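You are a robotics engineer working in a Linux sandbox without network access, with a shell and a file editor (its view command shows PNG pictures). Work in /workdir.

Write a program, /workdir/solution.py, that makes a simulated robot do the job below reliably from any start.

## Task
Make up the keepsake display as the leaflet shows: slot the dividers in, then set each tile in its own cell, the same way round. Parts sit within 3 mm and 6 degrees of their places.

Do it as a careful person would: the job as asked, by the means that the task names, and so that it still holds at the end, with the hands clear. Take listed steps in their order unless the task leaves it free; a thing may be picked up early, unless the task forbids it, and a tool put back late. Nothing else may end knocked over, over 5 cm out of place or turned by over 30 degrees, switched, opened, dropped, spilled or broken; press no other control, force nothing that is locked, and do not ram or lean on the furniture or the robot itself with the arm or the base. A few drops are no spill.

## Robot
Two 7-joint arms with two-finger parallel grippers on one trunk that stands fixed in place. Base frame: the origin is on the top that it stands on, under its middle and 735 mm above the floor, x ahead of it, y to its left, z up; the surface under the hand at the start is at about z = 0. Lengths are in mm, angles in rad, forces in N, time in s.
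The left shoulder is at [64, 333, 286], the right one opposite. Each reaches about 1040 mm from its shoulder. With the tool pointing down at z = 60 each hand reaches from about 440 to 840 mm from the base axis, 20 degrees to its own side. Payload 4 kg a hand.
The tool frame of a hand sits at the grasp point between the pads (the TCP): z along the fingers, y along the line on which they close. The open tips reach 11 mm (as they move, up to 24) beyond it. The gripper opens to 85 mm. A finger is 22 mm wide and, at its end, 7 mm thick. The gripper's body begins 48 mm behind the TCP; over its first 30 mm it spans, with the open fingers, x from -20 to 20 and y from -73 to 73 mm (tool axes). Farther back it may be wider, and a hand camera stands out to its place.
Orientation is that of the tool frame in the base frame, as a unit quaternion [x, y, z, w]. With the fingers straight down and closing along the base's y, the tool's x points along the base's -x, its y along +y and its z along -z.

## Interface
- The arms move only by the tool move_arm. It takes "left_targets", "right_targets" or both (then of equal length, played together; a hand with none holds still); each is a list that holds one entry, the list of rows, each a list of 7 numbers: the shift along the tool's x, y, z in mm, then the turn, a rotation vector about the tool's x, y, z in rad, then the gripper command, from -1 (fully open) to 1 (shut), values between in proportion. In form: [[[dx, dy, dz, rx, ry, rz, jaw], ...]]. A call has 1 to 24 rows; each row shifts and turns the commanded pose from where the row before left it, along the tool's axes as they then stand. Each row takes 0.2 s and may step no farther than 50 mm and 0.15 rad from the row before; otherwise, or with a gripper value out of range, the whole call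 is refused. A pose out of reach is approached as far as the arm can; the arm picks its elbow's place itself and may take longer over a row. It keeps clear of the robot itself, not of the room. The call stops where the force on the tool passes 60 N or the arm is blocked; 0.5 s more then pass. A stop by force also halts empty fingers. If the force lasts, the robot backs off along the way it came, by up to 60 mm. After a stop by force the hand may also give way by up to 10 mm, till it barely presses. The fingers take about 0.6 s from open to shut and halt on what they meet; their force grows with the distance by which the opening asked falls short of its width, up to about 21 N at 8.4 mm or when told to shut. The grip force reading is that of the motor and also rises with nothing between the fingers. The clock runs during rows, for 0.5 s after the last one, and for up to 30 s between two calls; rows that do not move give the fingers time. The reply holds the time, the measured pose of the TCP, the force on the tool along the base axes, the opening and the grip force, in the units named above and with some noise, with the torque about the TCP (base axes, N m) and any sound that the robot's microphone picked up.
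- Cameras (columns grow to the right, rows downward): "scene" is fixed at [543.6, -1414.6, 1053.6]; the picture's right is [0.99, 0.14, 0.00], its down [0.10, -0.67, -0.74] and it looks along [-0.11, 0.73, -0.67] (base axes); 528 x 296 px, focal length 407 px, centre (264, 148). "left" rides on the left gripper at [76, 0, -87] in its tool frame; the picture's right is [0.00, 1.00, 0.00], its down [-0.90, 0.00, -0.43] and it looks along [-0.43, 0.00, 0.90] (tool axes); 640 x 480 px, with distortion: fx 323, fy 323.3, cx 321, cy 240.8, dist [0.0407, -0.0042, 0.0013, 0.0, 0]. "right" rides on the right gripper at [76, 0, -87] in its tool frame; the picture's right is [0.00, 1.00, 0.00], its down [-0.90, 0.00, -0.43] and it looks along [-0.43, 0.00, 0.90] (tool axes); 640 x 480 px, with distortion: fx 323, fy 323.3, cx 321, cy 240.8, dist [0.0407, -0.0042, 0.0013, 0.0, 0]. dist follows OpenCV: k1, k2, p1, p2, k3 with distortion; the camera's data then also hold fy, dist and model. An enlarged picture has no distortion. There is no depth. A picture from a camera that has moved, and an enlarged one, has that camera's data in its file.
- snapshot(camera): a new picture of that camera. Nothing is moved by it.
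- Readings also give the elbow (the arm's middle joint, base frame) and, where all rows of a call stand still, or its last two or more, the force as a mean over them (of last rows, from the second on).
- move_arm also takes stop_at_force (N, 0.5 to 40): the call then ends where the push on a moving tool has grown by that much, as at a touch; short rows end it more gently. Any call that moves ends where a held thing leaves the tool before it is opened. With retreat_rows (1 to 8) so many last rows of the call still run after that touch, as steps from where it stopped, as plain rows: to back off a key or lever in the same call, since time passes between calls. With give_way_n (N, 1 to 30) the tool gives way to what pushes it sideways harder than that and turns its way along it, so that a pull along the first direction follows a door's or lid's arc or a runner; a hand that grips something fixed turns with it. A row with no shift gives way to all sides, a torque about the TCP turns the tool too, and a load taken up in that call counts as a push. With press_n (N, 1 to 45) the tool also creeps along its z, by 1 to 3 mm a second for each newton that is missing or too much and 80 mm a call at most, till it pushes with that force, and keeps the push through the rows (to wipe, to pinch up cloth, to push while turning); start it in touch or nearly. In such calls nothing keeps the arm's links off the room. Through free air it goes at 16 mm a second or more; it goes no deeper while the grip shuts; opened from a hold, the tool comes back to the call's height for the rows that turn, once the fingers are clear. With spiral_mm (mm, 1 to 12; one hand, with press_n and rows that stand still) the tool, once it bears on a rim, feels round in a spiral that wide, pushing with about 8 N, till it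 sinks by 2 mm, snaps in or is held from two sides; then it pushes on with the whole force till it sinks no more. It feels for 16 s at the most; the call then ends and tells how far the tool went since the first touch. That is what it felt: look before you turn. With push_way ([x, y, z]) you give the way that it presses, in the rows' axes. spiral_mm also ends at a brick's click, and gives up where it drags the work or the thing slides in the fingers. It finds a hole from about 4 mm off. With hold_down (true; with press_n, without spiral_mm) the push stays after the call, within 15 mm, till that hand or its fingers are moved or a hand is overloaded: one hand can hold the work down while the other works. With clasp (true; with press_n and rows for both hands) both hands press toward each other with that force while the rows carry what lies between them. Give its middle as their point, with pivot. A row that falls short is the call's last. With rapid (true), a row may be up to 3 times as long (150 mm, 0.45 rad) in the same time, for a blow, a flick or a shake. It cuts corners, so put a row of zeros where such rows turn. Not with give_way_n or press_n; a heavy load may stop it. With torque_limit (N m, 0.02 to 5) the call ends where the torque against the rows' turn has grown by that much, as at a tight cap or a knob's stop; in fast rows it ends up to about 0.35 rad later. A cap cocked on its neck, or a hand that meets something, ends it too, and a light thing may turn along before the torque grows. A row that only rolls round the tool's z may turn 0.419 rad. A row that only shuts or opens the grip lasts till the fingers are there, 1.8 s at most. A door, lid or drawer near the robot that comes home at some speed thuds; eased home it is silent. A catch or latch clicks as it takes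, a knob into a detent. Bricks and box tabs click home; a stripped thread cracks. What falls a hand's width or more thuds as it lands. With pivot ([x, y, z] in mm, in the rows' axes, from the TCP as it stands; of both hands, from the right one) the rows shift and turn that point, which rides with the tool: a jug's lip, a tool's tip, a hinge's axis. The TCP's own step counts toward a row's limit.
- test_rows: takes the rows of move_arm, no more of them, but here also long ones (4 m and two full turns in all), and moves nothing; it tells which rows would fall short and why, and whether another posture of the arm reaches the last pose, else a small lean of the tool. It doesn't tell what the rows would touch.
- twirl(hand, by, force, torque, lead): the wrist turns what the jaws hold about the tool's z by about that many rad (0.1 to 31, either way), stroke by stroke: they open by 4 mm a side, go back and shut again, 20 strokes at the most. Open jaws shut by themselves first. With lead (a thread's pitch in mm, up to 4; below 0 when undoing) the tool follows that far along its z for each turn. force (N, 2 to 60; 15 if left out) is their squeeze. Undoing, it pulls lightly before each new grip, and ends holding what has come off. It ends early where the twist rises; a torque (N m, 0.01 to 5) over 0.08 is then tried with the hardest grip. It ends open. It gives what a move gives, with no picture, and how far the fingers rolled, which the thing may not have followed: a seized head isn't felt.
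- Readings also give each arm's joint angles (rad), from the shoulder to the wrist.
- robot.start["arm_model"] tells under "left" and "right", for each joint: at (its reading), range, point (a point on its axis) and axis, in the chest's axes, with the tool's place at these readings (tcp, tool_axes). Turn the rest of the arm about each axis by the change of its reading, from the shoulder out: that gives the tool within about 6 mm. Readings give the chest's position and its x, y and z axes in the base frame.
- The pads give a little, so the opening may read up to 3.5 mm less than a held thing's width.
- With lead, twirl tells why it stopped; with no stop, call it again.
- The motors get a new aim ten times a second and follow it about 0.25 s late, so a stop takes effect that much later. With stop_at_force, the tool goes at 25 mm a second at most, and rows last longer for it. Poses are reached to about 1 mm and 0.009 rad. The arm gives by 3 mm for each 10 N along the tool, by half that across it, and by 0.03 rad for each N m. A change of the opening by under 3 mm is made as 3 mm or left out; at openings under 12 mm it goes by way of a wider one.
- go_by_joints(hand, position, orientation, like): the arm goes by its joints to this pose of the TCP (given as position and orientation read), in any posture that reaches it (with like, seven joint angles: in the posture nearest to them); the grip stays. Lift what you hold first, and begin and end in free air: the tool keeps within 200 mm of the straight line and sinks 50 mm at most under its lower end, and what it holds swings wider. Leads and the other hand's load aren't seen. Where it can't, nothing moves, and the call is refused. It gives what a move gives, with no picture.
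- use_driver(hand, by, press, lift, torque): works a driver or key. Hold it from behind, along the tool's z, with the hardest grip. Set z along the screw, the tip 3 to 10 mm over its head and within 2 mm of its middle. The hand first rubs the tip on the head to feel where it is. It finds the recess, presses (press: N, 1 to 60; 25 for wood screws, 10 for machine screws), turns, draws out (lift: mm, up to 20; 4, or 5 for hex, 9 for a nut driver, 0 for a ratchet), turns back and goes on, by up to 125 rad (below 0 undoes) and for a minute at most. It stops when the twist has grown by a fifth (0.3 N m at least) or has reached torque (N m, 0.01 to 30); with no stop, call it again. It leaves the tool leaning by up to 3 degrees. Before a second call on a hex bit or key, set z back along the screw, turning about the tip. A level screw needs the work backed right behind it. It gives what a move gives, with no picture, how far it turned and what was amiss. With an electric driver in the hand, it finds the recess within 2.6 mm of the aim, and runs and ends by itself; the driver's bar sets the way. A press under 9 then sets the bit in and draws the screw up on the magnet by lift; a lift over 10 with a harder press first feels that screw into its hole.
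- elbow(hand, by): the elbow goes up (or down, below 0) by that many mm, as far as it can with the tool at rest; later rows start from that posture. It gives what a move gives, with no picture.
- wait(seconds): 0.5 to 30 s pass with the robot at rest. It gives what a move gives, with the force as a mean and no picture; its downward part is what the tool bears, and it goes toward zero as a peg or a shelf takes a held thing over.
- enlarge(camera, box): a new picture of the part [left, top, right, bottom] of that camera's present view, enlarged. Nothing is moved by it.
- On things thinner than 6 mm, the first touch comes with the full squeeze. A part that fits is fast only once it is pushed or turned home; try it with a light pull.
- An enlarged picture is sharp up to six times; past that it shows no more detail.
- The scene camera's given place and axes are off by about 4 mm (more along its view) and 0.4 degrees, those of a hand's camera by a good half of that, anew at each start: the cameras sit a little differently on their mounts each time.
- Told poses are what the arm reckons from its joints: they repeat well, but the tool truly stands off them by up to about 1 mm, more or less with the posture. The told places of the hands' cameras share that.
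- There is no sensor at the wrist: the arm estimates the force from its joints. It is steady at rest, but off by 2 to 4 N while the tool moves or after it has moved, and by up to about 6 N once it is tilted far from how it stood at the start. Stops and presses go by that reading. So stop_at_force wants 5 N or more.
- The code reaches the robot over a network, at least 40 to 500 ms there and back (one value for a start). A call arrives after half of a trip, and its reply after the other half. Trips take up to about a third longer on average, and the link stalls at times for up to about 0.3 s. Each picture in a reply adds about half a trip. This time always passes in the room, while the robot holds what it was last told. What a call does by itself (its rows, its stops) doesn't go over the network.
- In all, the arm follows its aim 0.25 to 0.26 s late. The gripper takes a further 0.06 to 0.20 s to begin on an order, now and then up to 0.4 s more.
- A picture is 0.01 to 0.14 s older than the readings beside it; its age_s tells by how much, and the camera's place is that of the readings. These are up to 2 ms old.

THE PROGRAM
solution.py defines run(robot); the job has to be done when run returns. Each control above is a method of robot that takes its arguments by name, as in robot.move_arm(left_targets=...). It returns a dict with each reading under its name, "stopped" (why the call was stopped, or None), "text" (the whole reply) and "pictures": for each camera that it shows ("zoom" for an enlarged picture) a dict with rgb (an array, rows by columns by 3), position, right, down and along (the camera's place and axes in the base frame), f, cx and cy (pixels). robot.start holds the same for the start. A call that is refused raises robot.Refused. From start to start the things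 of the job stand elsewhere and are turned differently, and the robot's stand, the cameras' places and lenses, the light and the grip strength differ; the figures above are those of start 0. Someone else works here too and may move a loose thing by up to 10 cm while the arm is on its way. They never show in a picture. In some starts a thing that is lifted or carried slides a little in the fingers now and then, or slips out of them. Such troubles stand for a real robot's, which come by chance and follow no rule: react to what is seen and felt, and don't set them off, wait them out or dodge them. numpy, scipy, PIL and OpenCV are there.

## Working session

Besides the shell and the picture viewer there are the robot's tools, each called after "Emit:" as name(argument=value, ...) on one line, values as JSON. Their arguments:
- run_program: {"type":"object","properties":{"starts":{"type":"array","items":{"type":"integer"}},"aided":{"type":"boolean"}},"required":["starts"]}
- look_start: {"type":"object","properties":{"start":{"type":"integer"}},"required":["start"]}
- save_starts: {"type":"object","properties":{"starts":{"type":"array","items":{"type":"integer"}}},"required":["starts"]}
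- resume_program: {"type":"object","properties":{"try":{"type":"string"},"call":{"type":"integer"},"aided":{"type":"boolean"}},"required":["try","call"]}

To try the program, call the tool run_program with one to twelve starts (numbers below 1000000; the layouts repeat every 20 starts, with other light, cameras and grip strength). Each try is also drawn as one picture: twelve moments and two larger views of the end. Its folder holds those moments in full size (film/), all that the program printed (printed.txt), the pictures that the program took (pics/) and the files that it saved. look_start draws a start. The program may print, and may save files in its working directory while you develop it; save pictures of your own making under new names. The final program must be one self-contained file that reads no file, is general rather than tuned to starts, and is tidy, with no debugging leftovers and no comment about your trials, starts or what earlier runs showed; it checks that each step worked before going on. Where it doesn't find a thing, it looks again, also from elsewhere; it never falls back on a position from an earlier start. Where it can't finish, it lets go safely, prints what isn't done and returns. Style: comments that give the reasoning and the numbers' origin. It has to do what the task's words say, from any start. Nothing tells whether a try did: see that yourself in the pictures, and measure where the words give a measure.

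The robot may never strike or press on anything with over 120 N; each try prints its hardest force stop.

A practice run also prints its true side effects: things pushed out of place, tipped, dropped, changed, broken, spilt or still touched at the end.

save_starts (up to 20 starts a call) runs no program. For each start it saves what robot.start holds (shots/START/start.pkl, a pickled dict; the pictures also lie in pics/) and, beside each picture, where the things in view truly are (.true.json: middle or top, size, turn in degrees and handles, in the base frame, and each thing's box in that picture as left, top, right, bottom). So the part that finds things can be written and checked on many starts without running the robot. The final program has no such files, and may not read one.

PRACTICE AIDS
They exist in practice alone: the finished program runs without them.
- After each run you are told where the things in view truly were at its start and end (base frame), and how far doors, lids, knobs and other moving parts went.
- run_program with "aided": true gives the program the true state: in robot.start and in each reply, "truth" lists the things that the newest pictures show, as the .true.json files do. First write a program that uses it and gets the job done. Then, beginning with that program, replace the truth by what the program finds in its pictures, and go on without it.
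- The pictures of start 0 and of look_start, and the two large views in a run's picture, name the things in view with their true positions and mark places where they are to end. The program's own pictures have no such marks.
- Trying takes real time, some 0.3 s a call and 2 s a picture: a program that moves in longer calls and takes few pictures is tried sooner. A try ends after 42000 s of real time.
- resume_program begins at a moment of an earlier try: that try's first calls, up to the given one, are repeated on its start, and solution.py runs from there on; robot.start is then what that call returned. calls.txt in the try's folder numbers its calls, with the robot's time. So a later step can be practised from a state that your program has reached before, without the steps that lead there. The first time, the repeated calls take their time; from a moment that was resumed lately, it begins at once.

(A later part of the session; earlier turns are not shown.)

```bash
cd /workdir && cat src/z_debug.py dev.py tile.py; ls runs runs/007_start10 runs/007_start10/film; wc runs/007_start10/printed.txt runs/007_start10/calls.txt
```

```text
# ======== DEV HOOKS
import pickle as _pk, time as _time
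np.set_printoptions(precision=2, suppress=True, linewidth=200)
_LOG = []
_NAMES = {'cotton reel':'reel','toy block':'block'}
def _true_pose(t):
    F = flat(385, -301, 38, -np.pi/4)
    c=np.array(t['centre'],float); T=flat(*c,np.radians(t['yaw']))
    if t['tilt']:
        u,v,_=apply(inv(F),c); d=np.array([np.sign(u)*(abs(u)>392),np.sign(v)*(abs(v)>132),0.]); d=F[:3,:3]@unit(d+1e-9)
        T=pose(c,cv2.Rodrigues(np.cross(UP,d)*np.radians(t['tilt']))[0]@T[:3,:3])
    return T@pose((0,0,(10 - t['size'][2]/2) if 'tile' in t['name'] else 12))
def _begin(self):
    self.frame = flat(385, -301, 38, -np.pi/4)
    self.leaflet = Solid([(0,-.89,.45),(1,0,0),(-1,0,0),UP],[-.89*165+.45*-38,260,230,230]).placed(self.frame)
    for h in (self.left, self.right): h.move(at_height(h.aim, 360))
    self.park(self.left); self.park(self.right)
    for p in self.dividers + self.tiles: self.rough(p)
    self.calibrate(self.left); self.park(self.left); self.calibrate(self.right); self.park(self.right)
    self.frame = self.right.frame
    for h in (self.left, self.right): print(h.side, _p(h.frame), _p(h.mount))
def _rough(self, part):
    if part.pose is None: tr = self.left.robot.start['truth']
    else: tr = self.left.robot.snapshot(camera='scene')['truth']
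    if isinstance(part, Tile): ts = [t for t in tr if _NAMES.get(part.name, part.name) in t['name']]
    else:
        ts = [t for t in tr if t['name'] == part.name and np.hypot(t['centre'][0]-385, t['centre'][1]+301) > 60]
        if part.pose is None: ts = sorted(ts, key=lambda t: -t['centre'][0])[self.dividers.index(part) % 2:]
        else: ts.sort(key=lambda t: np.linalg.norm(t['centre'] - part.pose[:3, 3]))
    if ts: part.pose = _true_pose(ts[0])
def _p(T): return '%s %s' % (T[:3, 3], np.degrees(rotvec(T)))
Job.begin, Job.rough = _begin, _rough
Job.report = lambda self, part, T, s: print('  SEATED', part.name, _p(inv(T) @ part.pose), '%.2f' % s)
_fit0 = fit
def fit(shape, T, views, spread, reach):
    S, s = _fit0(shape, T, views, spread, reach)
    print('   fit #%d' % _N[0], _p(inv(T) @ S), '%.2f' % s)
    _LOG.append(dict(n=[v.n for v in views], T0=T, T=S, s=s, poses=[v.pose for v in views], part=_PART[0], bl=[[(b.normals, b.offsets) for b in v.blockers] for v in views]))
    return S, s
_N = [0]; _PART = ['frame']
_pic0 = Hand.picture
def _picture(self, *a, **k):
    v = _pic0(self, *a, **k); _N[0] += 1; v.n = _N[0]
    _LOG.append(dict(pic=v.n, rgb=cv2.imencode('.png', v.image.astype(np.uint8))[1], told=v.told, focal=v.focal, centre=v.centre, lens=v.lens, pose=v.pose, tool=self.now, opening=self.opening))
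    return v
Hand.picture = _picture
_send0 = Hand.send
def _send(self, rows, **o):
    _send0(self, rows, **o)
    extra = [l for l in self.text.split('\n') if not l.startswith(('left', 'right', 'chest', 'clock'))]
    if o or self.stopped or len(rows) <= 2 or extra:
        print('    mv', self.side[0], len(rows), 'e', self.now[:3, 3] - self.aim[:3, 3], '%.1f' % (1000 * gap(self.now, self.aim)[1]), 'z %.1f' % self.now[2, 3], 'F', self.force, 'op', self.opening, o or '', self.stopped or '', extra or '')
Hand.send = _send
_take0 = Job.take
def _take(self, hand, part):
    _PART[0] = part.name; print('==', part.name, hand.side, 'real %.0f' % (_time.time() - _T0))
    return _take0(self, hand, part)
Job.take = _take
_T0 = _time.time()
_run0 = run
def run(robot):
    try: _run0(robot)
    finally: _pk.dump(_LOG, open('log.pkl', 'wb')); print('real %.0f' % (_time.time() - _T0))
import pickle, glob, json, sys, time
for f in sorted(glob.glob('/workdir/src/[a-y]_*.py')): exec(compile(open(f).read(), f, 'exec'))
np.set_printoptions(precision=3, suppress=True, linewidth=170)
def overlay(view, items, scale=1):
    im = np.clip(view.image, 0, 255).astype(np.uint8)[:, :, ::-1].copy()
    if scale != 1: im = cv2.resize(im, None, fx=scale, fy=scale, interpolation=cv2.INTER_CUBIC)
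    for shape, T in items:
        vis = shape.visible(T, view)
        for p, pa in zip((view.project(apply(T, shape.points[vis])) + .5) * scale - .5, shape.painted[vis]):
            cv2.circle(im, tuple(int(x) for x in np.round(p * 16)), 14, (255, 0, 255) if pa else (0, 255, 0), -1, cv2.LINE_AA, 4)
    return im
def sheet(ims, cols, out='/workdir/v/a.png', sc=1.):
    ims = [cv2.resize(i, None, fx=sc, fy=sc, interpolation=cv2.INTER_AREA) for i in ims]
    h = max(i.shape[0] for i in ims); w = max(i.shape[1] for i in ims); rows = (len(ims) + cols - 1) // cols
    M = np.zeros((rows * h, cols * w, 3), np.uint8)
    for k, i in enumerate(ims): M[k // cols * h:k // cols * h + i.shape[0], k % cols * w:k % cols * w + i.shape[1]] = i
    cv2.imwrite(out, M)
def rectify(view, T, hx, hy, z, res):
    yy, xx = np.mgrid[hy:-hy - 1e-6:-res, -hx:hx + 1e-6:res]
    return np.clip(view.colours(apply(T, np.stack([xx, yy, xx * 0 + z], -1))), 0, 255).astype(np.uint8)[:, :, ::-1].copy()
def bundle(make, par, T, views, mount, free_mount, widths=(2, 1.2, .8, .5, .3, .25), spread=(5, 5, 5, .1, .1, .1), view_sd=(.3, .0005), fixed=()):
    """fit shape parameters, pose, mount, per-view offsets"""
    names = [k for k in par if k not in fixed]; nv = len(views); par = dict(par)
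    off = np.zeros((nv, 6)); tot = np.zeros(6)
    for w in widths:
        for v, o in zip(views, off): v.pose = nudged(v.told @ mount, o)
        sh = make(par); ms = [Marks(sh, T, v, 3 * w + .5) for v in views]
        dP = []
        for k in names:
            s2 = make({**par, k: par[k] + 1e-4}); assert len(s2.points) == len(sh.points), k
            dP.append((s2.points - sh.points) / 1e-4 @ T[:3, :3].T)
        Js = []
        for i, (m, v) in enumerate(zip(ms, views)):
            Rc = v.pose[:3, :3]; J = np.zeros((len(m.index), 12 + 6 * nv + len(names)))
            J[:, :6] = m.by_thing; J[:, 6:9] = m.by_camera[:, :3] @ Rc; J[:, 9:12] = m.by_camera[:, 3:] @ Rc
            J[:, 12 + 6 * i:18 + 6 * i] = m.by_camera
            for j, d in enumerate(dP): J[:, 12 + 6 * nv + j] = (d[m.index] * m.across).sum(1)
            Js.append(J)
        sd = np.r_[spread, np.array([3, 3, 3, .006, .006, .006]) * (1 if free_mount else 1e-5), np.tile(np.repeat(view_sd, 3), nv), np.full(len(names), 2.)]
        x0 = np.r_[tot, np.zeros(6), off.ravel(), np.zeros(len(names))]; x = np.zeros(len(sd))
        for _ in range(6):
            A = np.diag(1 / sd ** 2); b = -A @ (x0 + x); res = []
            for m, J in zip(ms, Js):
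                miss, wt = m.match(J @ x, w); res.append((miss, wt))
                A += (J.T * wt) @ J / w ** 2; b += (J.T * wt) @ miss / w ** 2
            x += np.linalg.solve(A, b)
        T = nudged(T, x[:6]); tot += x[:6]; mount = mount @ pose(x[6:9], x[9:12]); off += x[12:12 + 6 * nv].reshape(nv, 6)
        for j, k in enumerate(names): par[k] += x[12 + 6 * nv + j]
    for v, o in zip(views, off): v.pose = nudged(v.told @ mount, o)
    rms = [(round(float(np.sqrt((wt * mi ** 2).sum() / (wt.sum() + 1e-9))), 3), round(float(wt.mean()), 2) if len(wt) else 0) for mi, wt in res]
    return {k: round(float(v), 2) for k, v in par.items()}, T, mount, off, rms
import sys,cv2,numpy as np
# tile.py out cols scale files...
out,cols,sc=sys.argv[1],int(sys.argv[2]),float(sys.argv[3])
ims=[cv2.imread(f) for f in sys.argv[4:]]
ims=[cv2.resize(i,None,fx=sc,fy=sc,interpolation=cv2.INTER_AREA if sc<1 else cv2.INTER_CUBIC) for i in ims]
h=max(i.shape[0] for i in ims);w=max(i.shape[1] for i in ims)
rows=(len(ims)+cols-1)//cols
M=np.zeros((rows*h,cols*w,3),np.uint8)
for k,i in enumerate(ims): M[k//cols*h:k//cols*h+i.shape[0],k%cols*w:k%cols*w+i.shape[1]]=i
cv2.imwrite(out,M)
runs:
002_start11
003_start0
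003_start1
003_start10
003_start2
003_start4
003_start7
004_start10
005_start10
006_start10
006_start2
007_start10

runs/007_start10:
calls.txt
film
film.png
log.pkl
pics
printed.txt
solution.py

runs/007_start10/film:
00_0s.png
01_38s.png
02_58s.png
03_96s.png
04_118s.png
05_149s.png
06_189s.png
07_234s.png
08_276s.png
09_354s.png
10_423s.png
11_484s.png
  270  4016 19013 runs/007_start10/printed.txt
  346  1384  7060 runs/007_start10/calls.txt
  616  5400 26073 total
```

```bash
cd /workdir && grep -n -i "thimble" runs/007_start10/printed.txt | head; grep -n -i "crack\|heard" runs/007_start10/printed.txt | head -20
```

```text
137:== thimble right real 304
158:  SEATED thimble [-1.42  1.22  4.54] [-1.14  0.11 -0.71] 0.19
211:    mv r 3 e [0.17 1.46 0.42] 3.4 z 62.7 F [-0.7  0.2  1.8] op 22.7   ['heard: crack']
253:    mv r 2 e [ 0.1   1.36 -1.34] 6.8 z 47.6 F [-1.2  1.1  4. ] op 21.2   ['heard: crack']
```

```bash
cd /workdir && sed -n 95,270p runs/007_start10/printed.txt | cut -c1-190
```

```text
    mv l 1 e [-0.07 -0.02  0.12] 4.7 z 271.8 F [-0.4  1.4  0.7] op 85.0   
== cotton reel right real 241
   fit #43 [-0.86 -0.34  0.33] [ 0.14  0.1  -0.02] 0.86
   fit #44 [-0.06  0.04  0.06] [-0.1  -0.01  0.01] 0.87
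    mv r 2 e [0.88 1.28 0.54] 3.7 z 100.2 F [-1.3  0.8  1.1] op 39.6   
    mv r 1 e [ 0.2  -0.27  0.21] 4.1 z 77.0 F [1.1 1.  0.5] op 39.6   
    mv r 6 e [ 0.01  0.19 -0.19] 5.4 z 54.6 F [ 1.1 -0.6  0.2] op 39.6 {'stop_at_force': 8}  
    mv r 2 e [-0.09 -0.01  0.01] 2.3 z 54.8 F [ 0.2 -0.5  0.4] op 23.0   
   fit #45 [1.01 0.46 0.18] [ 1.12  2.48 -0.3 ] 0.71
    mv r 2 e [-0.08  0.7   0.31] 8.0 z 86.6 F [-1.4 -0.6  0.8] op 23.0   
    mv r 2 e [ 0.28 -0.28  0.41] 6.2 z 86.7 F [ 0.1 -0.5  0.7] op 23.0   
    mv r 2 e [0.07 0.5  0.01] 6.2 z 86.3 F [-1.4 -0.3  0.1] op 23.0   
    mv r 2 e [ 0.03 -0.    0.61] 6.2 z 86.9 F [-0.3 -0.1  0.2] op 23.0   
   fit #46 [-0.91 -0.64 -2.65] [-1.   -0.48  0.25] 0.73
    mv r 1 e [ 0.51 -0.12  0.12] 5.9 z 88.1 F [ 0.6 -0.1  1.1] op 23.0   
    mv r 2 e [0.12 0.41 0.02] 5.2 z 88.0 F [-1.1  0.5  1.8] op 23.0   
    mv r 5 e [ 0.82 -0.29  0.72] 5.2 z 81.7 F [-1.  -0.5  0.8] op 23.0 {'stop_at_force': 6}  
   fit #47 [-0.2   0.12 -0.18] [ 0.09  0.41 -0.26] 0.69
    mv r 6 e [ 0.22 -0.19  0.35] 7.5 z 64.0 F [ 1.6 -0.6  0.1] op 23.0 {'stop_at_force': 8}  
    mv r 2 e [ 0.22 -0.09  0.35] 6.1 z 64.0 F [ 0.1 -0.6  0.7] op 31.7   
    mv r 1 e [-0.55  0.27  0.67] 2.0 z 119.3 F [-0.2  0.9 -0.6] op 85.0   
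   fit #48 [ 0.9   0.65 -0.07] [ 0.2  -0.17 -0.07] 0.87
  SEATED cotton reel [ 0.9   0.65 -0.07] [ 0.2  -0.17 -0.07] 0.87
== house right real 274
   fit #49 [ 0.19 -0.73  0.19] [-6.2  -4.63  0.27] 0.85
   fit #50 [-0.12 -0.11  0.15] [ 0.01  0.05 -0.05] 0.86
    mv r 2 e [1.13 0.31 0.44] 4.6 z 90.8 F [ 0.4  0.2 -1.8] op 44.6   
    mv r 1 e [0.19 0.44 0.32] 4.7 z 68.4 F [-0.8  0.3 -1. ] op 44.6   
    mv r 6 e [ 0.16  0.04 -0.28] 4.7 z 46.4 F [-0.4  1.  -0.4] op 44.6 {'stop_at_force': 8}  
    mv r 2 e [0.26 0.24 0.12] 6.1 z 46.8 F [-0.1 -0.3  0.3] op 28.4   
   fit #51 [ 0.05  0.6  -0.25] [ 2.23  0.6  -0.64] 0.69
    mv r 2 e [ 1.05  0.18 -0.31] 2.6 z 81.7 F [-1.5  0.8  0.2] op 28.4   
    mv r 2 e [ 1.07  0.19 -0.51] 2.6 z 81.5 F [-1.2  0.5  0.4] op 28.4   
   fit #52 [-0.18 -0.12 -0.46] [-0.16 -0.08  0.05] 0.69
    mv r 1 e [0.3  0.37 0.22] 1.9 z 81.7 F [-1.3  0.5  0.4] op 28.4   
    mv r 5 e [ 0.6   0.17 -0.68] 1.9 z 73.8 F [-0.3  1.2  0.6] op 28.4 {'stop_at_force': 6}  
   fit #53 [ 0.28 -0.32  0.53] [-1.41 -0.15  0.4 ] 0.74
    mv r 4 e [1.03 0.42 0.22] 6.7 z 63.7 F [0.3 0.1 0.6] op 28.4 {'stop_at_force': 8}  
    mv r 2 e [1.13 0.42 0.32] 6.7 z 63.8 F [0.4 0.1 0.8] op 37.1   
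    mv r 1 e [-0.08  1.05 -0.27] 1.9 z 117.5 F [-1.2  0.3 -0.3] op 85.3   
   fit #54 [0.28 0.16 0.33] [ 0.07 -0.15 -1.06] 0.71
  SEATED house [0.28 0.16 0.33] [ 0.07 -0.15 -1.06] 0.71
== thimble right real 304
   fit #55 [-0.53  0.29  0.07] [ 0.61 -0.26  0.11] 0.81
   fit #56 [ 0.18 -0.56 -1.13] [ 0.19  1.45 -0.21] 0.71
    mv r 2 e [ 0.61  1.15 -1.01] 4.4 z 96.6 F [-1.5 -0.4  1.5] op 33.5   
    mv r 1 e [0.62 0.84 0.03] 3.3 z 74.7 F [-0.6  0.6  1.1] op 33.5   
    mv r 6 e [ 0.18  0.7  -0.57] 3.3 z 52.1 F [-1.5  0.9  2. ] op 33.5 {'stop_at_force': 8}  
    mv r 2 e [ 0.28  0.9  -0.77] 3.3 z 51.9 F [-1.5  0.8  2.2] op 17.3   
   fit #57 [-0.39 -2.23 -5.94] [ 0.37  1.6  -0.51] 0.62
    mv r 1 e [ 0.73  1.1  -0.05] 3.9 z 89.6 F [-0.1  1.4  0.7] op 17.3   
    mv r 2 e [ 0.76  1.26 -0.75] 2.7 z 88.9 F [-1.1  0.8  1.7] op 17.3   
    mv r 2 e [ 0.86  1.12 -0.55] 2.7 z 89.1 F [-1.3  0.6  1.2] op 17.3   
   fit #58 [ 0.51 -2.15 -3.88] [ 1.16  0.31 -0.04] 0.76
    mv r 1 e [ 0.46  1.08 -0.64] 3.3 z 91.8 F [-1.3 -0.1  0.2] op 17.3   
    mv r 2 e [ 0.84  1.02 -1.04] 1.4 z 91.4 F [-0.4 -0.2  0.9] op 17.3   
    mv r 2 e [ 0.28  1.25 -0.24] 1.4 z 92.2 F [0.3 0.2 1.2] op 17.3   
    mv r 5 e [ 0.28  0.65 -0.34] 1.4 z 85.1 F [0.5 1.3 1.3] op 17.3 {'stop_at_force': 6}  
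   fit #59 [-0.17  0.41  0.05] [-0.11  0.28 -0.13] 0.76
    mv r 7 e [ 0.65  0.17 12.51] 6.2 z 78.4 F [-0.4  1.2  0.3] op 17.3 {'stop_at_force': 8} stopped in row 5 (right hand): the force on the tool changed by as much as was asked; the commande
    mv r 2 e [-0.4  1.   0.2] 0.0 z 78.6 F [-0.1  1.4  1.2] op 25.6   
    mv r 1 e [-0.05  1.25  0.92] 4.5 z 134.3 F [ 0.  -0.2 -1.1] op 85.0   
   fit #60 [-1.42  1.22  4.54] [-1.14  0.11 -0.71] 0.19
  SEATED thimble [-1.42  1.22  4.54] [-1.14  0.11 -0.71] 0.19
== star right real 335
   fit #61 [ 0.23  0.56 -0.78] [-0.16 -0.3  -0.26] 0.76
   fit #62 [ 0.1  -0.45  1.03] [0.13 0.29 0.03] 0.87
    mv r 2 e [0.12 1.12 1.03] 2.7 z 95.2 F [-1.   0.3 -0.5] op 43.6   
    mv r 1 e [-0.85  1.51  0.36] 3.8 z 72.6 F [0.3 2.9 0.2] op 43.6   
    mv r 6 e [-0.63  1.66  0.18] 3.4 z 50.5 F [0.8 1.4 1.8] op 43.6 {'stop_at_force': 8}  
    mv r 2 e [0.07 1.56 0.48] 4.8 z 50.8 F [0.3 1.2 1.1] op 26.3   
    mv r 2 e [-0.68  0.47 -0.68] 6.7 z 93.1 F [-0.2  0.4  0. ] op 26.3   
   fit #63 [ 0.48  0.31 -2.45] [ 0.16  0.89 -0.02] 0.74
    mv r 2 e [-0.09  1.03 -0.75] 5.2 z 84.3 F [0.5 1.1 0.1] op 26.3   
    mv r 2 e [-0.04  0.66  0.05] 5.2 z 85.1 F [-0.4  1.4  0. ] op 26.3   
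   fit #64 [-0.04  0.09 -0.96] [0.17 0.18 0.04] 0.74
    mv r 1 e [ 0.01  0.95 -0.51] 7.9 z 84.5 F [-0.8  1.6  0.3] op 26.3   
    mv r 2 e [ 0.41  0.62 -0.31] 5.5 z 84.7 F [-0.5  1.6  1.5] op 26.3   
    mv r 2 e [ 0.16  0.76 -0.61] 5.5 z 84.4 F [0.7 1.5 1.3] op 26.3   
    mv r 5 e [ 0.46  0.76 -0.21] 6.7 z 77.8 F [-0.5 -0.1  1.4] op 26.3 {'stop_at_force': 6}  
   fit #65 [0.26 0.08 0.58] [-0.01 -1.42 -0.09] 0.63
    mv r 5 e [ 0.1   0.53 -0.1 ] 7.8 z 63.8 F [ 1.9 -0.8  1.3] op 26.3 {'stop_at_force': 8}  
    mv r 2 e [ 0.2   0.83 -1.2 ] 5.9 z 62.7 F [1.3 0.  1.6] op 34.6   
    mv r 1 e [-1.03  1.08 -0.41] 3.1 z 118.4 F [-1.2  0.5  0.1] op 85.3   
   fit #66 [-0.35 -0.3  -1.18] [-0.16 -0.09  0.18] 0.74
  SEATED star [-0.35 -0.3  -1.18] [-0.16 -0.09  0.18] 0.74
== photo right real 367
   fit #67 [-0.54  0.1   0.22] [ 0.05  0.35 -0.34] 0.83
   fit #68 [ 0.08 -0.11  0.12] [ 0.02 -0.08  0.03] 0.86
    mv r 2 e [0.34 1.22 1.36] 6.2 z 96.2 F [0.2 1.3 0.6] op 50.4   
    mv r 1 e [0.69 1.14 1.51] 6.1 z 73.3 F [-0.4  0.6  1.7] op 50.4   
    mv r 6 e [0.17 0.86 0.41] 5.3 z 50.2 F [0.2 0.2 1.4] op 50.4 {'stop_at_force': 8}  
    mv r 2 e [0.17 0.86 0.71] 4.1 z 50.5 F [-0.1  0.1  1.6] op 33.8   
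   fit #69 [ 0.95 -0.06  0.24] [ 0.    0.26 -0.03] 0.79
    mv r 2 e [-0.58  0.79  0.01] 5.7 z 82.2 F [-0.3  0.1  0.2] op 33.8   
    mv r 2 e [-0.43  0.36  0.21] 5.7 z 82.4 F [ 0.2  0.5 -0.2] op 33.8   
   fit #70 [-0.48 -0.15 -0.07] [-0.04  0.05  0.05] 0.77
    mv r 1 e [-0.62  0.54  0.07] 6.2 z 81.3 F [0.2 0.2 0.3] op 33.8   
    mv r 2 e [-0.69  0.97  0.27] 6.2 z 81.5 F [-0.2  0.5 -0.6] op 33.8   
    mv r 2 e [-0.78  0.96  0.17] 6.2 z 81.4 F [-0.9  0.3 -0.5] op 33.8   
    mv r 2 e [-0.92  1.1   0.17] 6.2 z 81.4 F [-1.5 -0.5  0. ] op 33.8   
    mv r 5 e [-0.22  1.1  -0.23] 6.2 z 74.0 F [-1.6 -0.1  0.9] op 33.8 {'stop_at_force': 6}  
   fit #71 [0.17 0.21 0.09] [ 0.06 -0.22  0.03] 0.69
    mv r 4 e [-0.26  0.79 -0.75] 7.6 z 61.9 F [-1.   1.2 -0.6] op 33.8 {'stop_at_force': 8}  
    mv r 2 e [-0.56  0.59 -0.15] 5.1 z 62.5 F [-1.6  1.  -0.1] op 42.1   
    mv r 1 e [-0.26  0.88  0.25] 6.3 z 117.9 F [-0.4 -0.4  1.3] op 85.3   
   fit #72 [0.04 0.75 0.2 ] [0.99 0.08 0.2 ] 0.86
  SEATED photo [0.04 0.75 0.2 ] [0.99 0.08 0.2 ] 0.86
== heart right real 399
   fit #73 [ 0.13 -0.    0.84] [ 1.6  -7.44  1.09] 0.87
    mv r 2 e [0.62 2.1  0.87] 3.0 z 91.7 F [0.8 0.4 1.2] op 85.3   
   fit #74 [-0.18 -0.18 -0.39] [-0.11 -0.02  0.03] 0.86
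    mv r 2 e [0.92 1.2  0.17] 3.8 z 91.0 F [0.5 0.7 1.5] op 40.7   
    mv r 1 e [1.13 1.01 1.08] 3.2 z 69.0 F [-1.   0.9  2. ] op 40.7   
    mv r 6 e [ 0.47  0.86 -0.38] 3.2 z 45.9 F [0.2 1.  1.8] op 40.7 {'stop_at_force': 8}  
    mv r 2 e [0.67 1.16 0.92] 3.2 z 47.2 F [0.  1.1 2.4] op 22.7   
    mv r 3 e [0.17 1.46 0.42] 3.4 z 62.7 F [-0.7  0.2  1.8] op 22.7   ['heard: crack']
   fit #75 [-0.39  0.17 -1.97] [-0.97  1.06  0.12] 0.69
    mv r 2 e [-0.04  0.36  0.4 ] 5.7 z 85.3 F [-0.7  1.6  0.4] op 22.7   
   fit #76 [-0.48  1.51 -0.04] [ 0.8   1.12 -0.22] 0.71
    mv r 1 e [-0.24  0.65  0.43] 5.8 z 84.6 F [-1.3  1.1  0.3] op 22.7   
    mv r 2 e [ 0.21  0.34 -0.37] 5.8 z 83.8 F [-0.3  0.6  0.2] op 22.7   
    mv r 2 e [-0.07  0.41 -0.27] 5.8 z 83.9 F [ 0.4  0.6 -0.3] op 22.7   
    mv r 5 e [-0.37  0.51  0.03] 5.8 z 77.2 F [1.5 1.1 0.1] op 22.7 {'stop_at_force': 6}  
   fit #77 [-0.47 -0.03  0.51] [-0.77  2.09  0.19] 0.68
    mv r 2 e [-0.37  0.71  0.73] 6.5 z 87.9 F [ 1.4  0.5 -0.6] op 22.7   
   fit #78 [ 2.5  -0.4   5.34] [ 2.09 -1.09 -0.54] 0.77
    mv r 2 e [-0.08  0.57  0.4 ] 9.2 z 79.7 F [ 2.2 -1.2 -0.9] op 22.7   
    mv r 2 e [-0.03  0.9   0.7 ] 6.4 z 80.0 F [ 2.2 -0.3 -0.4] op 22.7   
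    mv r 2 e [-0.42  1.04  0.2 ] 6.4 z 79.5 F [ 1.6 -2.3  0.7] op 22.7   
   fit #79 [-0.21 -1.22 -0.39] [-3.18  0.15  0.74] 0.70
    mv r 1 e [-0.72  0.57 -0.18] 10.7 z 78.5 F [ 0.5 -2.5 -0.1] op 22.7   
    mv r 2 e [-0.65  1.21  0.32] 5.1 z 79.0 F [ 1.3 -0.8  1.7] op 22.7   
    mv r 2 e [-0.88  1.33 -0.48] 5.1 z 78.2 F [1.4 0.  1.6] op 22.7   
    mv r 2 e [-0.97  1.71 -0.18] 5.1 z 78.5 F [0.9 0.3 0.9] op 22.7   
    mv r 5 e [-0.37  1.81 -0.18] 5.1 z 71.5 F [-0.6 -0.3  0.5] op 22.7 {'stop_at_force': 6}  
   fit #80 [-0.55 -0.78  0.09] [-2.53  3.25  0.73] 0.73
    mv r 2 e [-0.77  1.81 -0.28] 3.7 z 81.4 F [-2.1  0.2  0.8] op 22.7   
   fit #81 [ 0.32  2.04 -1.63] [ 5.14 -4.11 -1.25] 0.75
    mv r 1 e [-1.11  2.2   0.28] 4.5 z 81.8 F [-0.1 -0.7 -1. ] op 22.7   
    mv r 2 e [-0.38  1.51 -0.22] 5.4 z 81.3 F [1.  0.6 0.1] op 22.7   
   fit #82 [0.18 1.27 1.01] [ 3.11  0.19 -1.  ] 0.73
    mv r 1 e [0.19 0.84 0.04] 5.2 z 79.5 F [ 3.  -0.8  1.8] op 22.7   
    mv r 2 e [0.3  1.24 0.44] 5.3 z 79.9 F [ 1.8 -1.2  2.1] op 22.7   
    mv r 2 e [ 0.21  1.39 -0.06] 5.3 z 79.4 F [ 1.6 -2.1  1.9] op 22.7   
    mv r 5 e [0.11 1.19 1.14] 8.0 z 73.6 F [ 2.4 -2.4  1.8] op 22.7 {'stop_at_force': 6}  
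   fit #83 [-0.5  -0.09 -0.72] [-0.6   1.12  0.17] 0.74
    mv r 7 e [0.02 1.48 5.28] 8.2 z 58.9 F [1.9 1.3 1.8] op 22.7 {'stop_at_force': 8} stopped in row 7 (right hand): the force on the tool changed by as much as was asked; the commanded pose
    mv r 2 e [-1.4  0.6 -0.1] 10.3 z 58.8 F [1.4 2.1 0.9] op 31.7   
    mv r 1 e [-0.57  0.76  0.17] 14.7 z 114.0 F [0.6 1.2 0.5] op 85.0   
   fit #84 [-0.13 -0.54  3.3 ] [4.58 0.11 0.09] 0.62
  SEATED heart [-0.13 -0.54  3.3 ] [4.58 0.11 0.09] 0.62
== rose right real 471
   fit #85 [-0.65 -0.67 -0.09] [-0.12 -0.02  0.04] 0.88
   fit #86 [-0.04 -0.02 -0.63] [ 0.72  0.25 -0.02] 0.81
    mv r 2 e [ 0.58  2.04 -1.94] 10.8 z 91.8 F [-1.3  1.2 -0.2] op 42.5   
    mv r 1 e [ 0.09  1.34 -0.68] 5.3 z 69.9 F [-0.2  1.4  0.7] op 42.5   
    mv r 6 e [-0.1   1.46 -2.74] 6.4 z 46.2 F [-0.6  0.4  1.2] op 42.5 {'stop_at_force': 8}  
    mv r 2 e [ 0.1   1.36 -1.34] 6.8 z 47.6 F [-1.2  1.1  4. ] op 21.2   ['heard: crack']
   fit #87 [ 2.79 -2.23  3.57] [0.54 0.02 0.13] 0.58
   fit #88 [ 0.59  1.68 -1.61] [ 0.96 -0.35 -0.45] 0.53
    mv r 1 e [ 0.   -1.05  0.86] 11.0 z 77.8 F [-0.7 -0.2 -0.2] op 20.9   
    mv r 2 e [ 0.   -0.39  1.06] 11.0 z 78.0 F [-1.2 -1.2  0.4] op 20.9   
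    mv r 2 e [ 0.01 -0.14  1.06] 12.7 z 78.0 F [-1.1 -1.4  0. ] op 20.9   
    mv r 2 e [ 0.21 -1.13  0.76] 13.7 z 77.7 F [-0.4 -0.8 -0.2] op 20.9   
    mv r 5 e [ 0.31 -0.03  0.36] 11.4 z 70.3 F [-0.2  0.3  0.4] op 20.9 {'stop_at_force': 6}  
   fit #89 [-0.55 -1.22 -1.6 ] [ 0.58  0.5  -0.24] 0.56
    mv r 2 e [ 0.31 -1.23  0.86] 11.0 z 80.8 F [ 0.1 -0.1 -0.9] op 20.9   
   fit #90 [-0.71 -1.2  -2.06] [8.73 4.96 2.59] 0.50
    mv r 2 e [ 0.82 -0.43  1.37] 7.4 z 81.9 F [2.2 0.6 3.2] op 20.9   
    mv r 2 e [-0.18 -1.29  1.57] 8.9 z 82.1 F [0.1 0.2 2.7] op 20.9   
    mv r 2 e [ 0.21 -0.51  1.17] 6.7 z 81.7 F [2.3 1.  1.1] op 20.9   
    mv r 2 e [-1.01 -0.69  1.37] 10.7 z 81.9 F [-0.9  0.7  4.4] op 20.9   
   fit #91 [-0.59 -2.08 -2.18] [-8.79  1.79  0.72] 0.47
Trouble: the rose cannot be seen in the fingers
real 516
```

View /workdir/runs/007_start10/film.png

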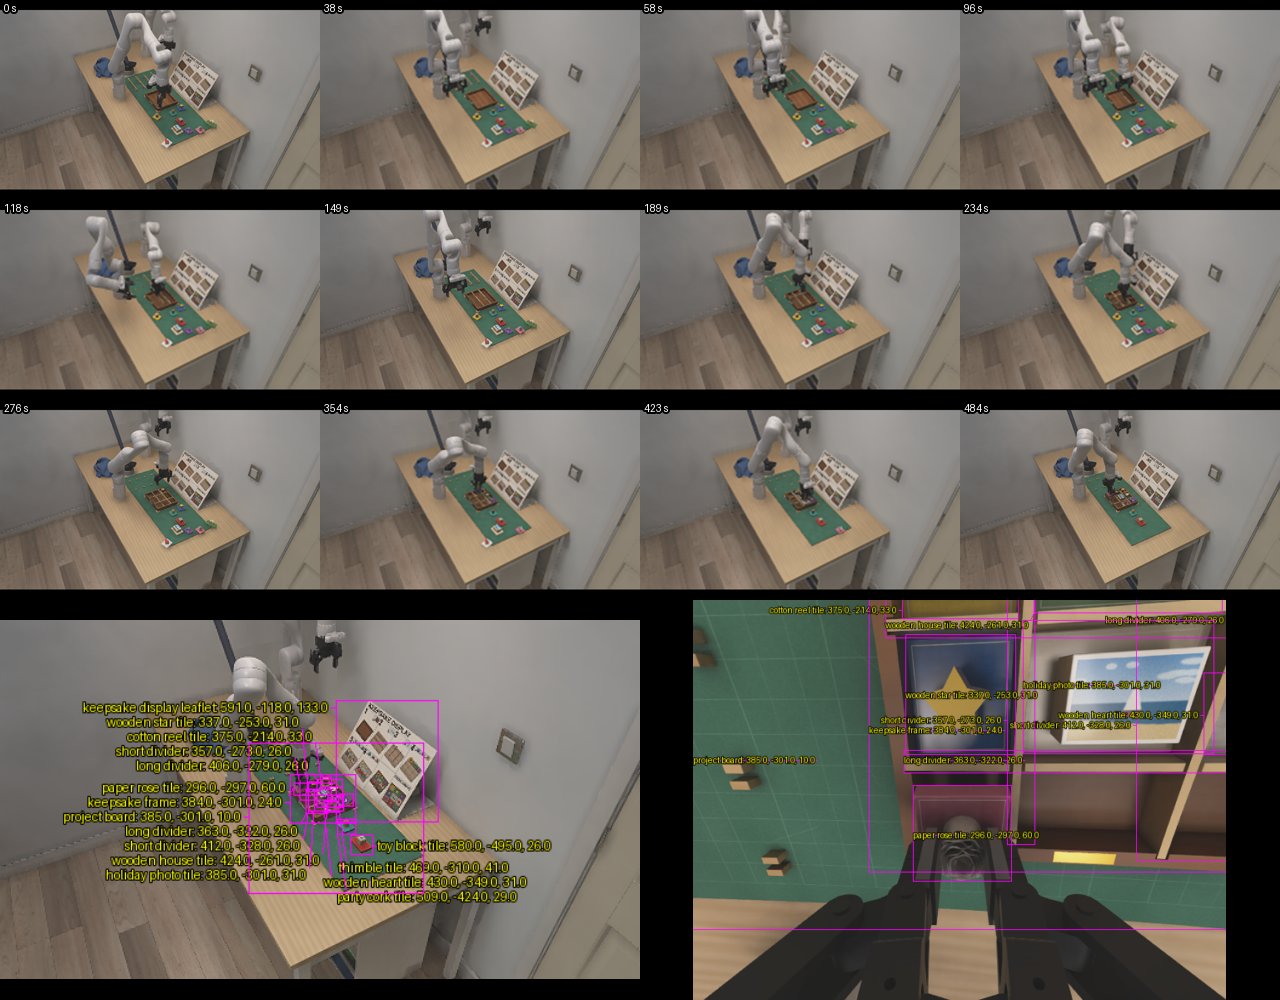

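```bash
cd /workdir && ls shots/10 shots/10/pics; python3 - <<'E'
import json,glob
seen={}
for f in glob.glob('shots/10/pics/*.true.json'):
    d=json.load(open(f))
    for t in (d if isinstance(d,list) else d.get('things',d)):
        seen[t['name']]=t
for k,t in seen.items(): print(t)
E
ls v | head -80; ls runs/003_start10 runs/003_start10/pics | head -60
```

```text
shots/10:
pics
start.pkl

shots/10/pics:
000_left.json
000_left.png
000_left.true.json
000_right.json
000_right.png
000_right.true.json
000_scene.json
000_scene.png
000_scene.true.json
{'name': 'long divider', 'centre': [159.0, -138.0, 21.0], 'size': [192.0, 4.0, 24.0], 'yaw': -45.0, 'tilt': 0, 'foot_top_z': [9.0, 33.0]}
{'name': 'short divider', 'centre': [258.0, -39.0, 21.0], 'size': [162.0, 4.0, 24.0], 'yaw': -45.0, 'tilt': 0, 'foot_top_z': [9.0, 33.0], 'box': [267, -2, 367, 109]}
{'name': 'cotton reel tile', 'centre': [409.0, -495.0, 28.0], 'size': [50.0, 44.0, 38.0], 'yaw': -25.0, 'tilt': 0, 'foot_top_z': [9.0, 47.0]}
{'name': 'wooden house tile', 'centre': [789.0, -454.0, 23.0], 'size': [72.0, 44.0, 34.0], 'yaw': -17.0, 'tilt': 10, 'foot_top_z': [0.0, 47.0]}
{'name': 'thimble tile', 'centre': [648.0, -564.0, 27.0], 'size': [50.0, 44.0, 36.0], 'yaw': -45.0, 'tilt': 0, 'foot_top_z': [9.0, 45.0]}
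{'name': 'wooden star tile', 'centre': [555.0, -353.0, 26.0], 'size': [50.0, 54.0, 34.0], 'yaw': 128.0, 'tilt': 0, 'foot_top_z': [9.0, 43.0], 'box': [38, 290, 109, 343]}
{'name': 'holiday photo tile', 'centre': [574.0, -580.0, 26.0], 'size': [72.0, 54.0, 34.0], 'yaw': -43.0, 'tilt': 0, 'foot_top_z': [9.0, 43.0]}
{'name': 'wooden heart tile', 'centre': [535.0, -707.0, 22.0], 'size': [50.0, 54.0, 34.0], 'yaw': -31.0, 'tilt': 10, 'foot_top_z': [0.0, 45.0]}
{'name': 'paper rose tile', 'centre': [723.0, -537.0, 26.0], 'size': [50.0, 44.0, 33.0], 'yaw': -38.0, 'tilt': 0, 'foot_top_z': [9.0, 42.0]}
{'name': 'toy block tile', 'centre': [580.0, -495.0, 26.0], 'size': [72.0, 44.0, 34.0], 'yaw': -45.0, 'tilt': 0, 'foot_top_z': [9.0, 43.0]}
{'name': 'party cork tile', 'centre': [509.0, -424.0, 29.0], 'size': [50.0, 44.0, 39.0], 'yaw': -45.0, 'tilt': 0, 'foot_top_z': [9.0, 48.0], 'box': [-8, 259, 30, 311]}
{'name': 'keepsake display leaflet', 'centre': [591.0, -118.0, 133.0], 'size': [420.0, 193.0, 265.0], 'yaw': -44.0, 'tilt': 0, 'foot_top_z': [0.0, 265.0], 'box': [146, 168, 490, 487]}
{'name': 'keepsake frame', 'centre': [385.0, -301.0, 24.0], 'size': [204.0, 176.0, 29.0], 'yaw': -45.0, 'tilt': 0, 'foot_top_z': [9.0, 38.0], 'box': [-11, 11, 206, 305]}
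{'name': 'project board', 'centre': [385.0, -301.0, 10.0], 'size': [840.0, 320.0, 19.0], 'yaw': -45.0, 'tilt': 0, 'foot_top_z': [0.0, 19.0], 'box': [-12, -9, 477, 411]}
a.png
b.png
scenes0.png
scenes1.png
runs/003_start10:
calls.txt
film
film.png
pics
printed.txt
solution.py

runs/003_start10/pics:
000_left.json
000_left.png
000_right.json
000_right.png
000_scene.json
000_scene.png
003_right.json
003_right.png
004_zoom.json
004_zoom.png
```

```bash
cd /workdir && python3 -c "
import cv2
a=cv2.imread('runs/003_start10/pics/004_zoom.png'); print(a.shape)
"; ls runs/007_start10/pics | wc -l; python3 - <<'E'
import pickle,cv2,numpy as np
L=pickle.load(open('/workdir/runs/007_start10/log.pkl','rb'))
P={e['pic']:e for e in L if 'pic' in e}
ims=[cv2.imdecode(P[n]['rgb'],1)[:,:,::-1] for n in (74,75,77,84,85,86,87,57,59)]
ims=[cv2.resize(i,(480,360)) for i in ims]
cv2.imwrite('/workdir/v/a.png',np.vstack([np.hstack(ims[k:k+3]) for k in (0,3,6)]))
E
```

```text
(480, 640, 3)
210
```

View /workdir/v/a.png

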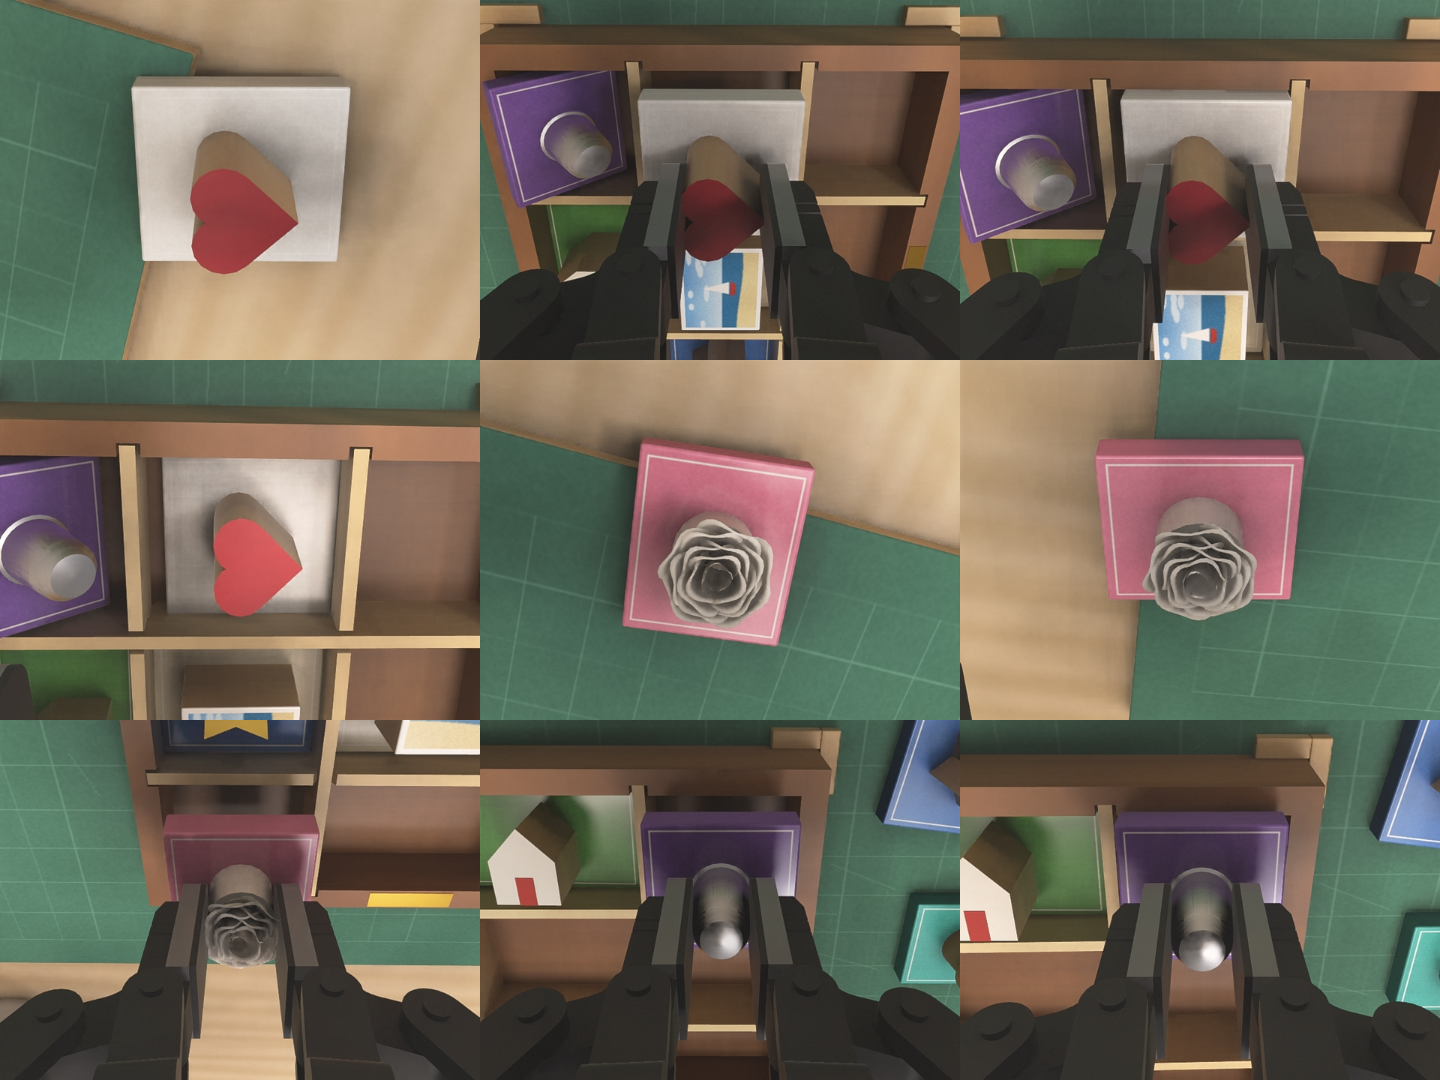

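View /workdir/runs/003_start10/pics/004_zoom.png

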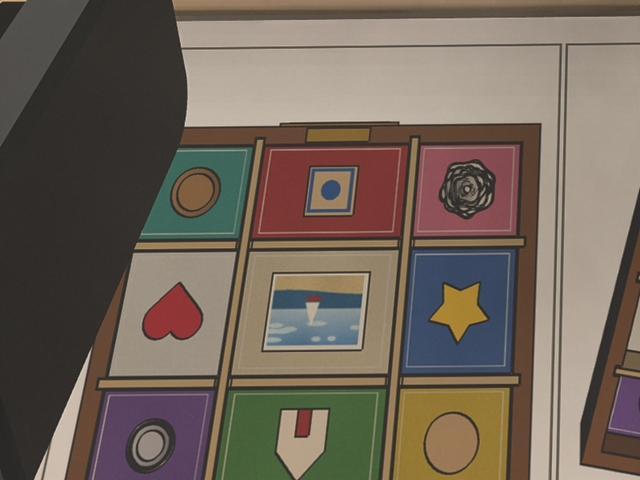

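```bash
cd /workdir && sed -n 255,346p runs/007_start10/calls.txt | tr '\n' ';'; cat base.py | head -60
```

```text
255 381.9 s move_arm;256 383.1 s move_arm;257 384.4 s move_arm;258 387.2 s move_arm;259 387.4 s enlarge;260 388.5 s move_arm;261 389.6 s move_arm;262 389.8 s enlarge;263 390.7 s move_arm;264 391.7 s move_arm;265 392.8 s move_arm;266 393.8 s move_arm;267 395.4 s move_arm;268 395.6 s enlarge;269 397.1 s move_arm;270 398.3 s move_arm;271 399.6 s move_arm;272 400.9 s move_arm;273 401.1 s enlarge;274 401.3 s snapshot;275 405.3 s move_arm;276 405.4 s enlarge;277 406.7 s move_arm;278 406.8 s enlarge;279 409.1 s move_arm;280 409.9 s move_arm;281 411.8 s move_arm;282 413.2 s move_arm;283 414.4 s move_arm;284 418.4 s move_arm;285 418.6 s enlarge;286 419.7 s move_arm;287 419.9 s enlarge;288 420.8 s move_arm;289 421.8 s move_arm;290 422.9 s move_arm;291 424.5 s move_arm;292 424.6 s enlarge;293 425.8 s move_arm;294 425.9 s enlarge;295 427.8 s move_arm;296 428.8 s move_arm;297 429.9 s move_arm;298 430.0 s enlarge;299 430.9 s move_arm;300 432.0 s move_arm;301 433.0 s move_arm;302 434.1 s move_arm;303 435.7 s move_arm;304 435.8 s enlarge;305 437.0 s move_arm;306 437.1 s enlarge;307 438.1 s move_arm;308 439.1 s move_arm;309 439.2 s enlarge;310 440.1 s move_arm;311 441.2 s move_arm;312 442.2 s move_arm;313 443.9 s move_arm;314 444.0 s enlarge;315 446.3 s move_arm;316 447.5 s move_arm;317 448.8 s move_arm;318 450.1 s move_arm;319 450.2 s enlarge;320 450.5 s snapshot;321 453.0 s move_arm;322 453.1 s enlarge;323 456.6 s move_arm;324 456.8 s enlarge;325 458.3 s move_arm;326 459.1 s move_arm;327 461.0 s move_arm;328 462.4 s move_arm;329 463.7 s move_arm;330 469.9 s move_arm;331 470.0 s enlarge;332 471.3 s move_arm;333 471.4 s enlarge;334 472.4 s move_arm;335 473.4 s move_arm;336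 474.4 s move_arm;337 475.5 s move_arm;338 477.1 s move_arm;339 477.2 s enlarge;340 478.4 s move_arm;341 478.5 s enlarge;342 479.7 s move_arm;343 480.7 s move_arm;344 482.5 s move_arm;345 483.5 s move_arm;346 483.6 s enlarge;import numpy as np, cv2, pickle, json, time
from scipy.spatial.transform import Rotation as Rot

def down(yaw, lean=0.0):
    """tool z down; yaw 0: tool x = -base x. lean about tool y"""
    R = Rot.from_euler('z', yaw).as_matrix() @ np.diag([-1., 1., -1.])
    return R @ Rot.from_rotvec([0, lean, 0]).as_matrix()

class Arm:
    def __init__(s, robot, side):
        s.r, s.side, s.jaw = robot, side, -1.0
        s.take(robot.start)
    def take(s, rep):
        s.p = np.array(rep[s.side + '_position'], float)
        s.R = Rot.from_quat(rep[s.side + '_orientation']).as_matrix()
        s.rep = rep
    def rows(s, p, R, jaw=None, step=45., turn=0.14, p0=None, R0=None):
        p0 = s.p if p0 is None else p0; R0 = s.R if R0 is None else R0
        jaw = s.jaw if jaw is None else jaw
        rv = Rot.from_matrix(R0.T @ R).as_rotvec()
        n = int(max(1, np.ceil(np.linalg.norm(p - p0) / step), np.ceil(np.linalg.norm(rv) / turn)))
        out = []
        for i in range(n):
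            Ri = R0 @ Rot.from_rotvec(rv * i / n).as_matrix()
            out.append([*map(float, Ri.T @ (p - p0) / n), *map(float, rv / n), float(jaw)])
        return out
    def go(s, p, R=None, jaw=None, **kw):
        p = np.array(p, float); R = s.R if R is None else R
        rows = s.rows(p, R, jaw, kw.pop('step', 45.))
        if jaw is not None: s.jaw = jaw
        for i in range(0, len(rows), 24):
            rep = s.r.move_arm(**{s.side + '_targets': [rows[i:i + 24]]}, **kw)
        s.take(rep)
        print(s.side, 'go', p.round(1), '->', s.p, 'err rot %.3f' % np.linalg.norm(Rot.from_matrix(s.R.T @ R).as_rotvec()), rep['stopped'], rep[s.side + '_joint angles'])
        return rep
def lookat(campos, target, up=(0,0,1)):
    """tool pose so that hand camera is at campos looking at target with picture's down away from up"""
    a = np.array(target, float) - campos; a /= np.linalg.norm(a)
    r = np.cross(a, up); r /= np.linalg.norm(r)
    d = np.cross(a, r)
    Ct = np.array([[0, 1, 0], [-0.9025, 0, -0.4307], [-0.4307, 0, 0.9025]]).T
    R = np.array([r, d, a]).T @ Ct.T
    R = Rot.from_matrix(R).as_matrix()
    return np.array(campos) - R @ [76, 0, -87], R
def proj(pic, P):
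    d = np.asarray(P, float) - pic['position']
    return np.stack([pic['cx'] + pic['f'] * (d @ pic['right']) / (d @ pic['along']), pic['cy'] + pic['f'] * (d @ pic['down']) / (d @ pic['along'])], -1)
def campic(arm):
    Ct = np.array([[0, 1, 0], [-0.9025, 0, -0.4307], [-0.4307, 0, 0.9025]])
    return dict(position=arm.p + arm.R @ [76, 0, -87], right=arm.R @ Ct[0], down=arm.R @ Ct[1], along=arm.R @ Ct[2], f=323., cx=321., cy=240.8)
def zoom(robot, arm, P, half):
    c = campic(arm); x, y = proj(c, P); h = half * 323 / ((np.array(P) - c['position']) @ c['along'])
    return robot.enlarge(camera=arm.side, box=[int(max(0, x - h * 4 / 3)), int(max(0, y - h)), int(min(640, x + h * 4 / 3)), int(min(480, y + h))])
```

```bash
cd /workdir && cat > solution.py <<'E'
def run(robot):
    def jaw(o, n=3):
        r = robot.move_arm(right_targets=[[[0,0,0,0,0,0,1-o/42.5]]*n])
        print(o, r['right_opening'], r['right_grip_force'], r['right_contact_force'], r['right_position'], [l for l in r['text'].split('\n') if 'heard' in l])
    print(robot.start['right_opening'])
    for o in (33, 30, 27, 24, 35, 23, 35, 22, 35, 21, 35, 20, 35, 19, 35, 17, 14, 10, 0):
        jaw(o)
E
```

```text
(no output)
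```

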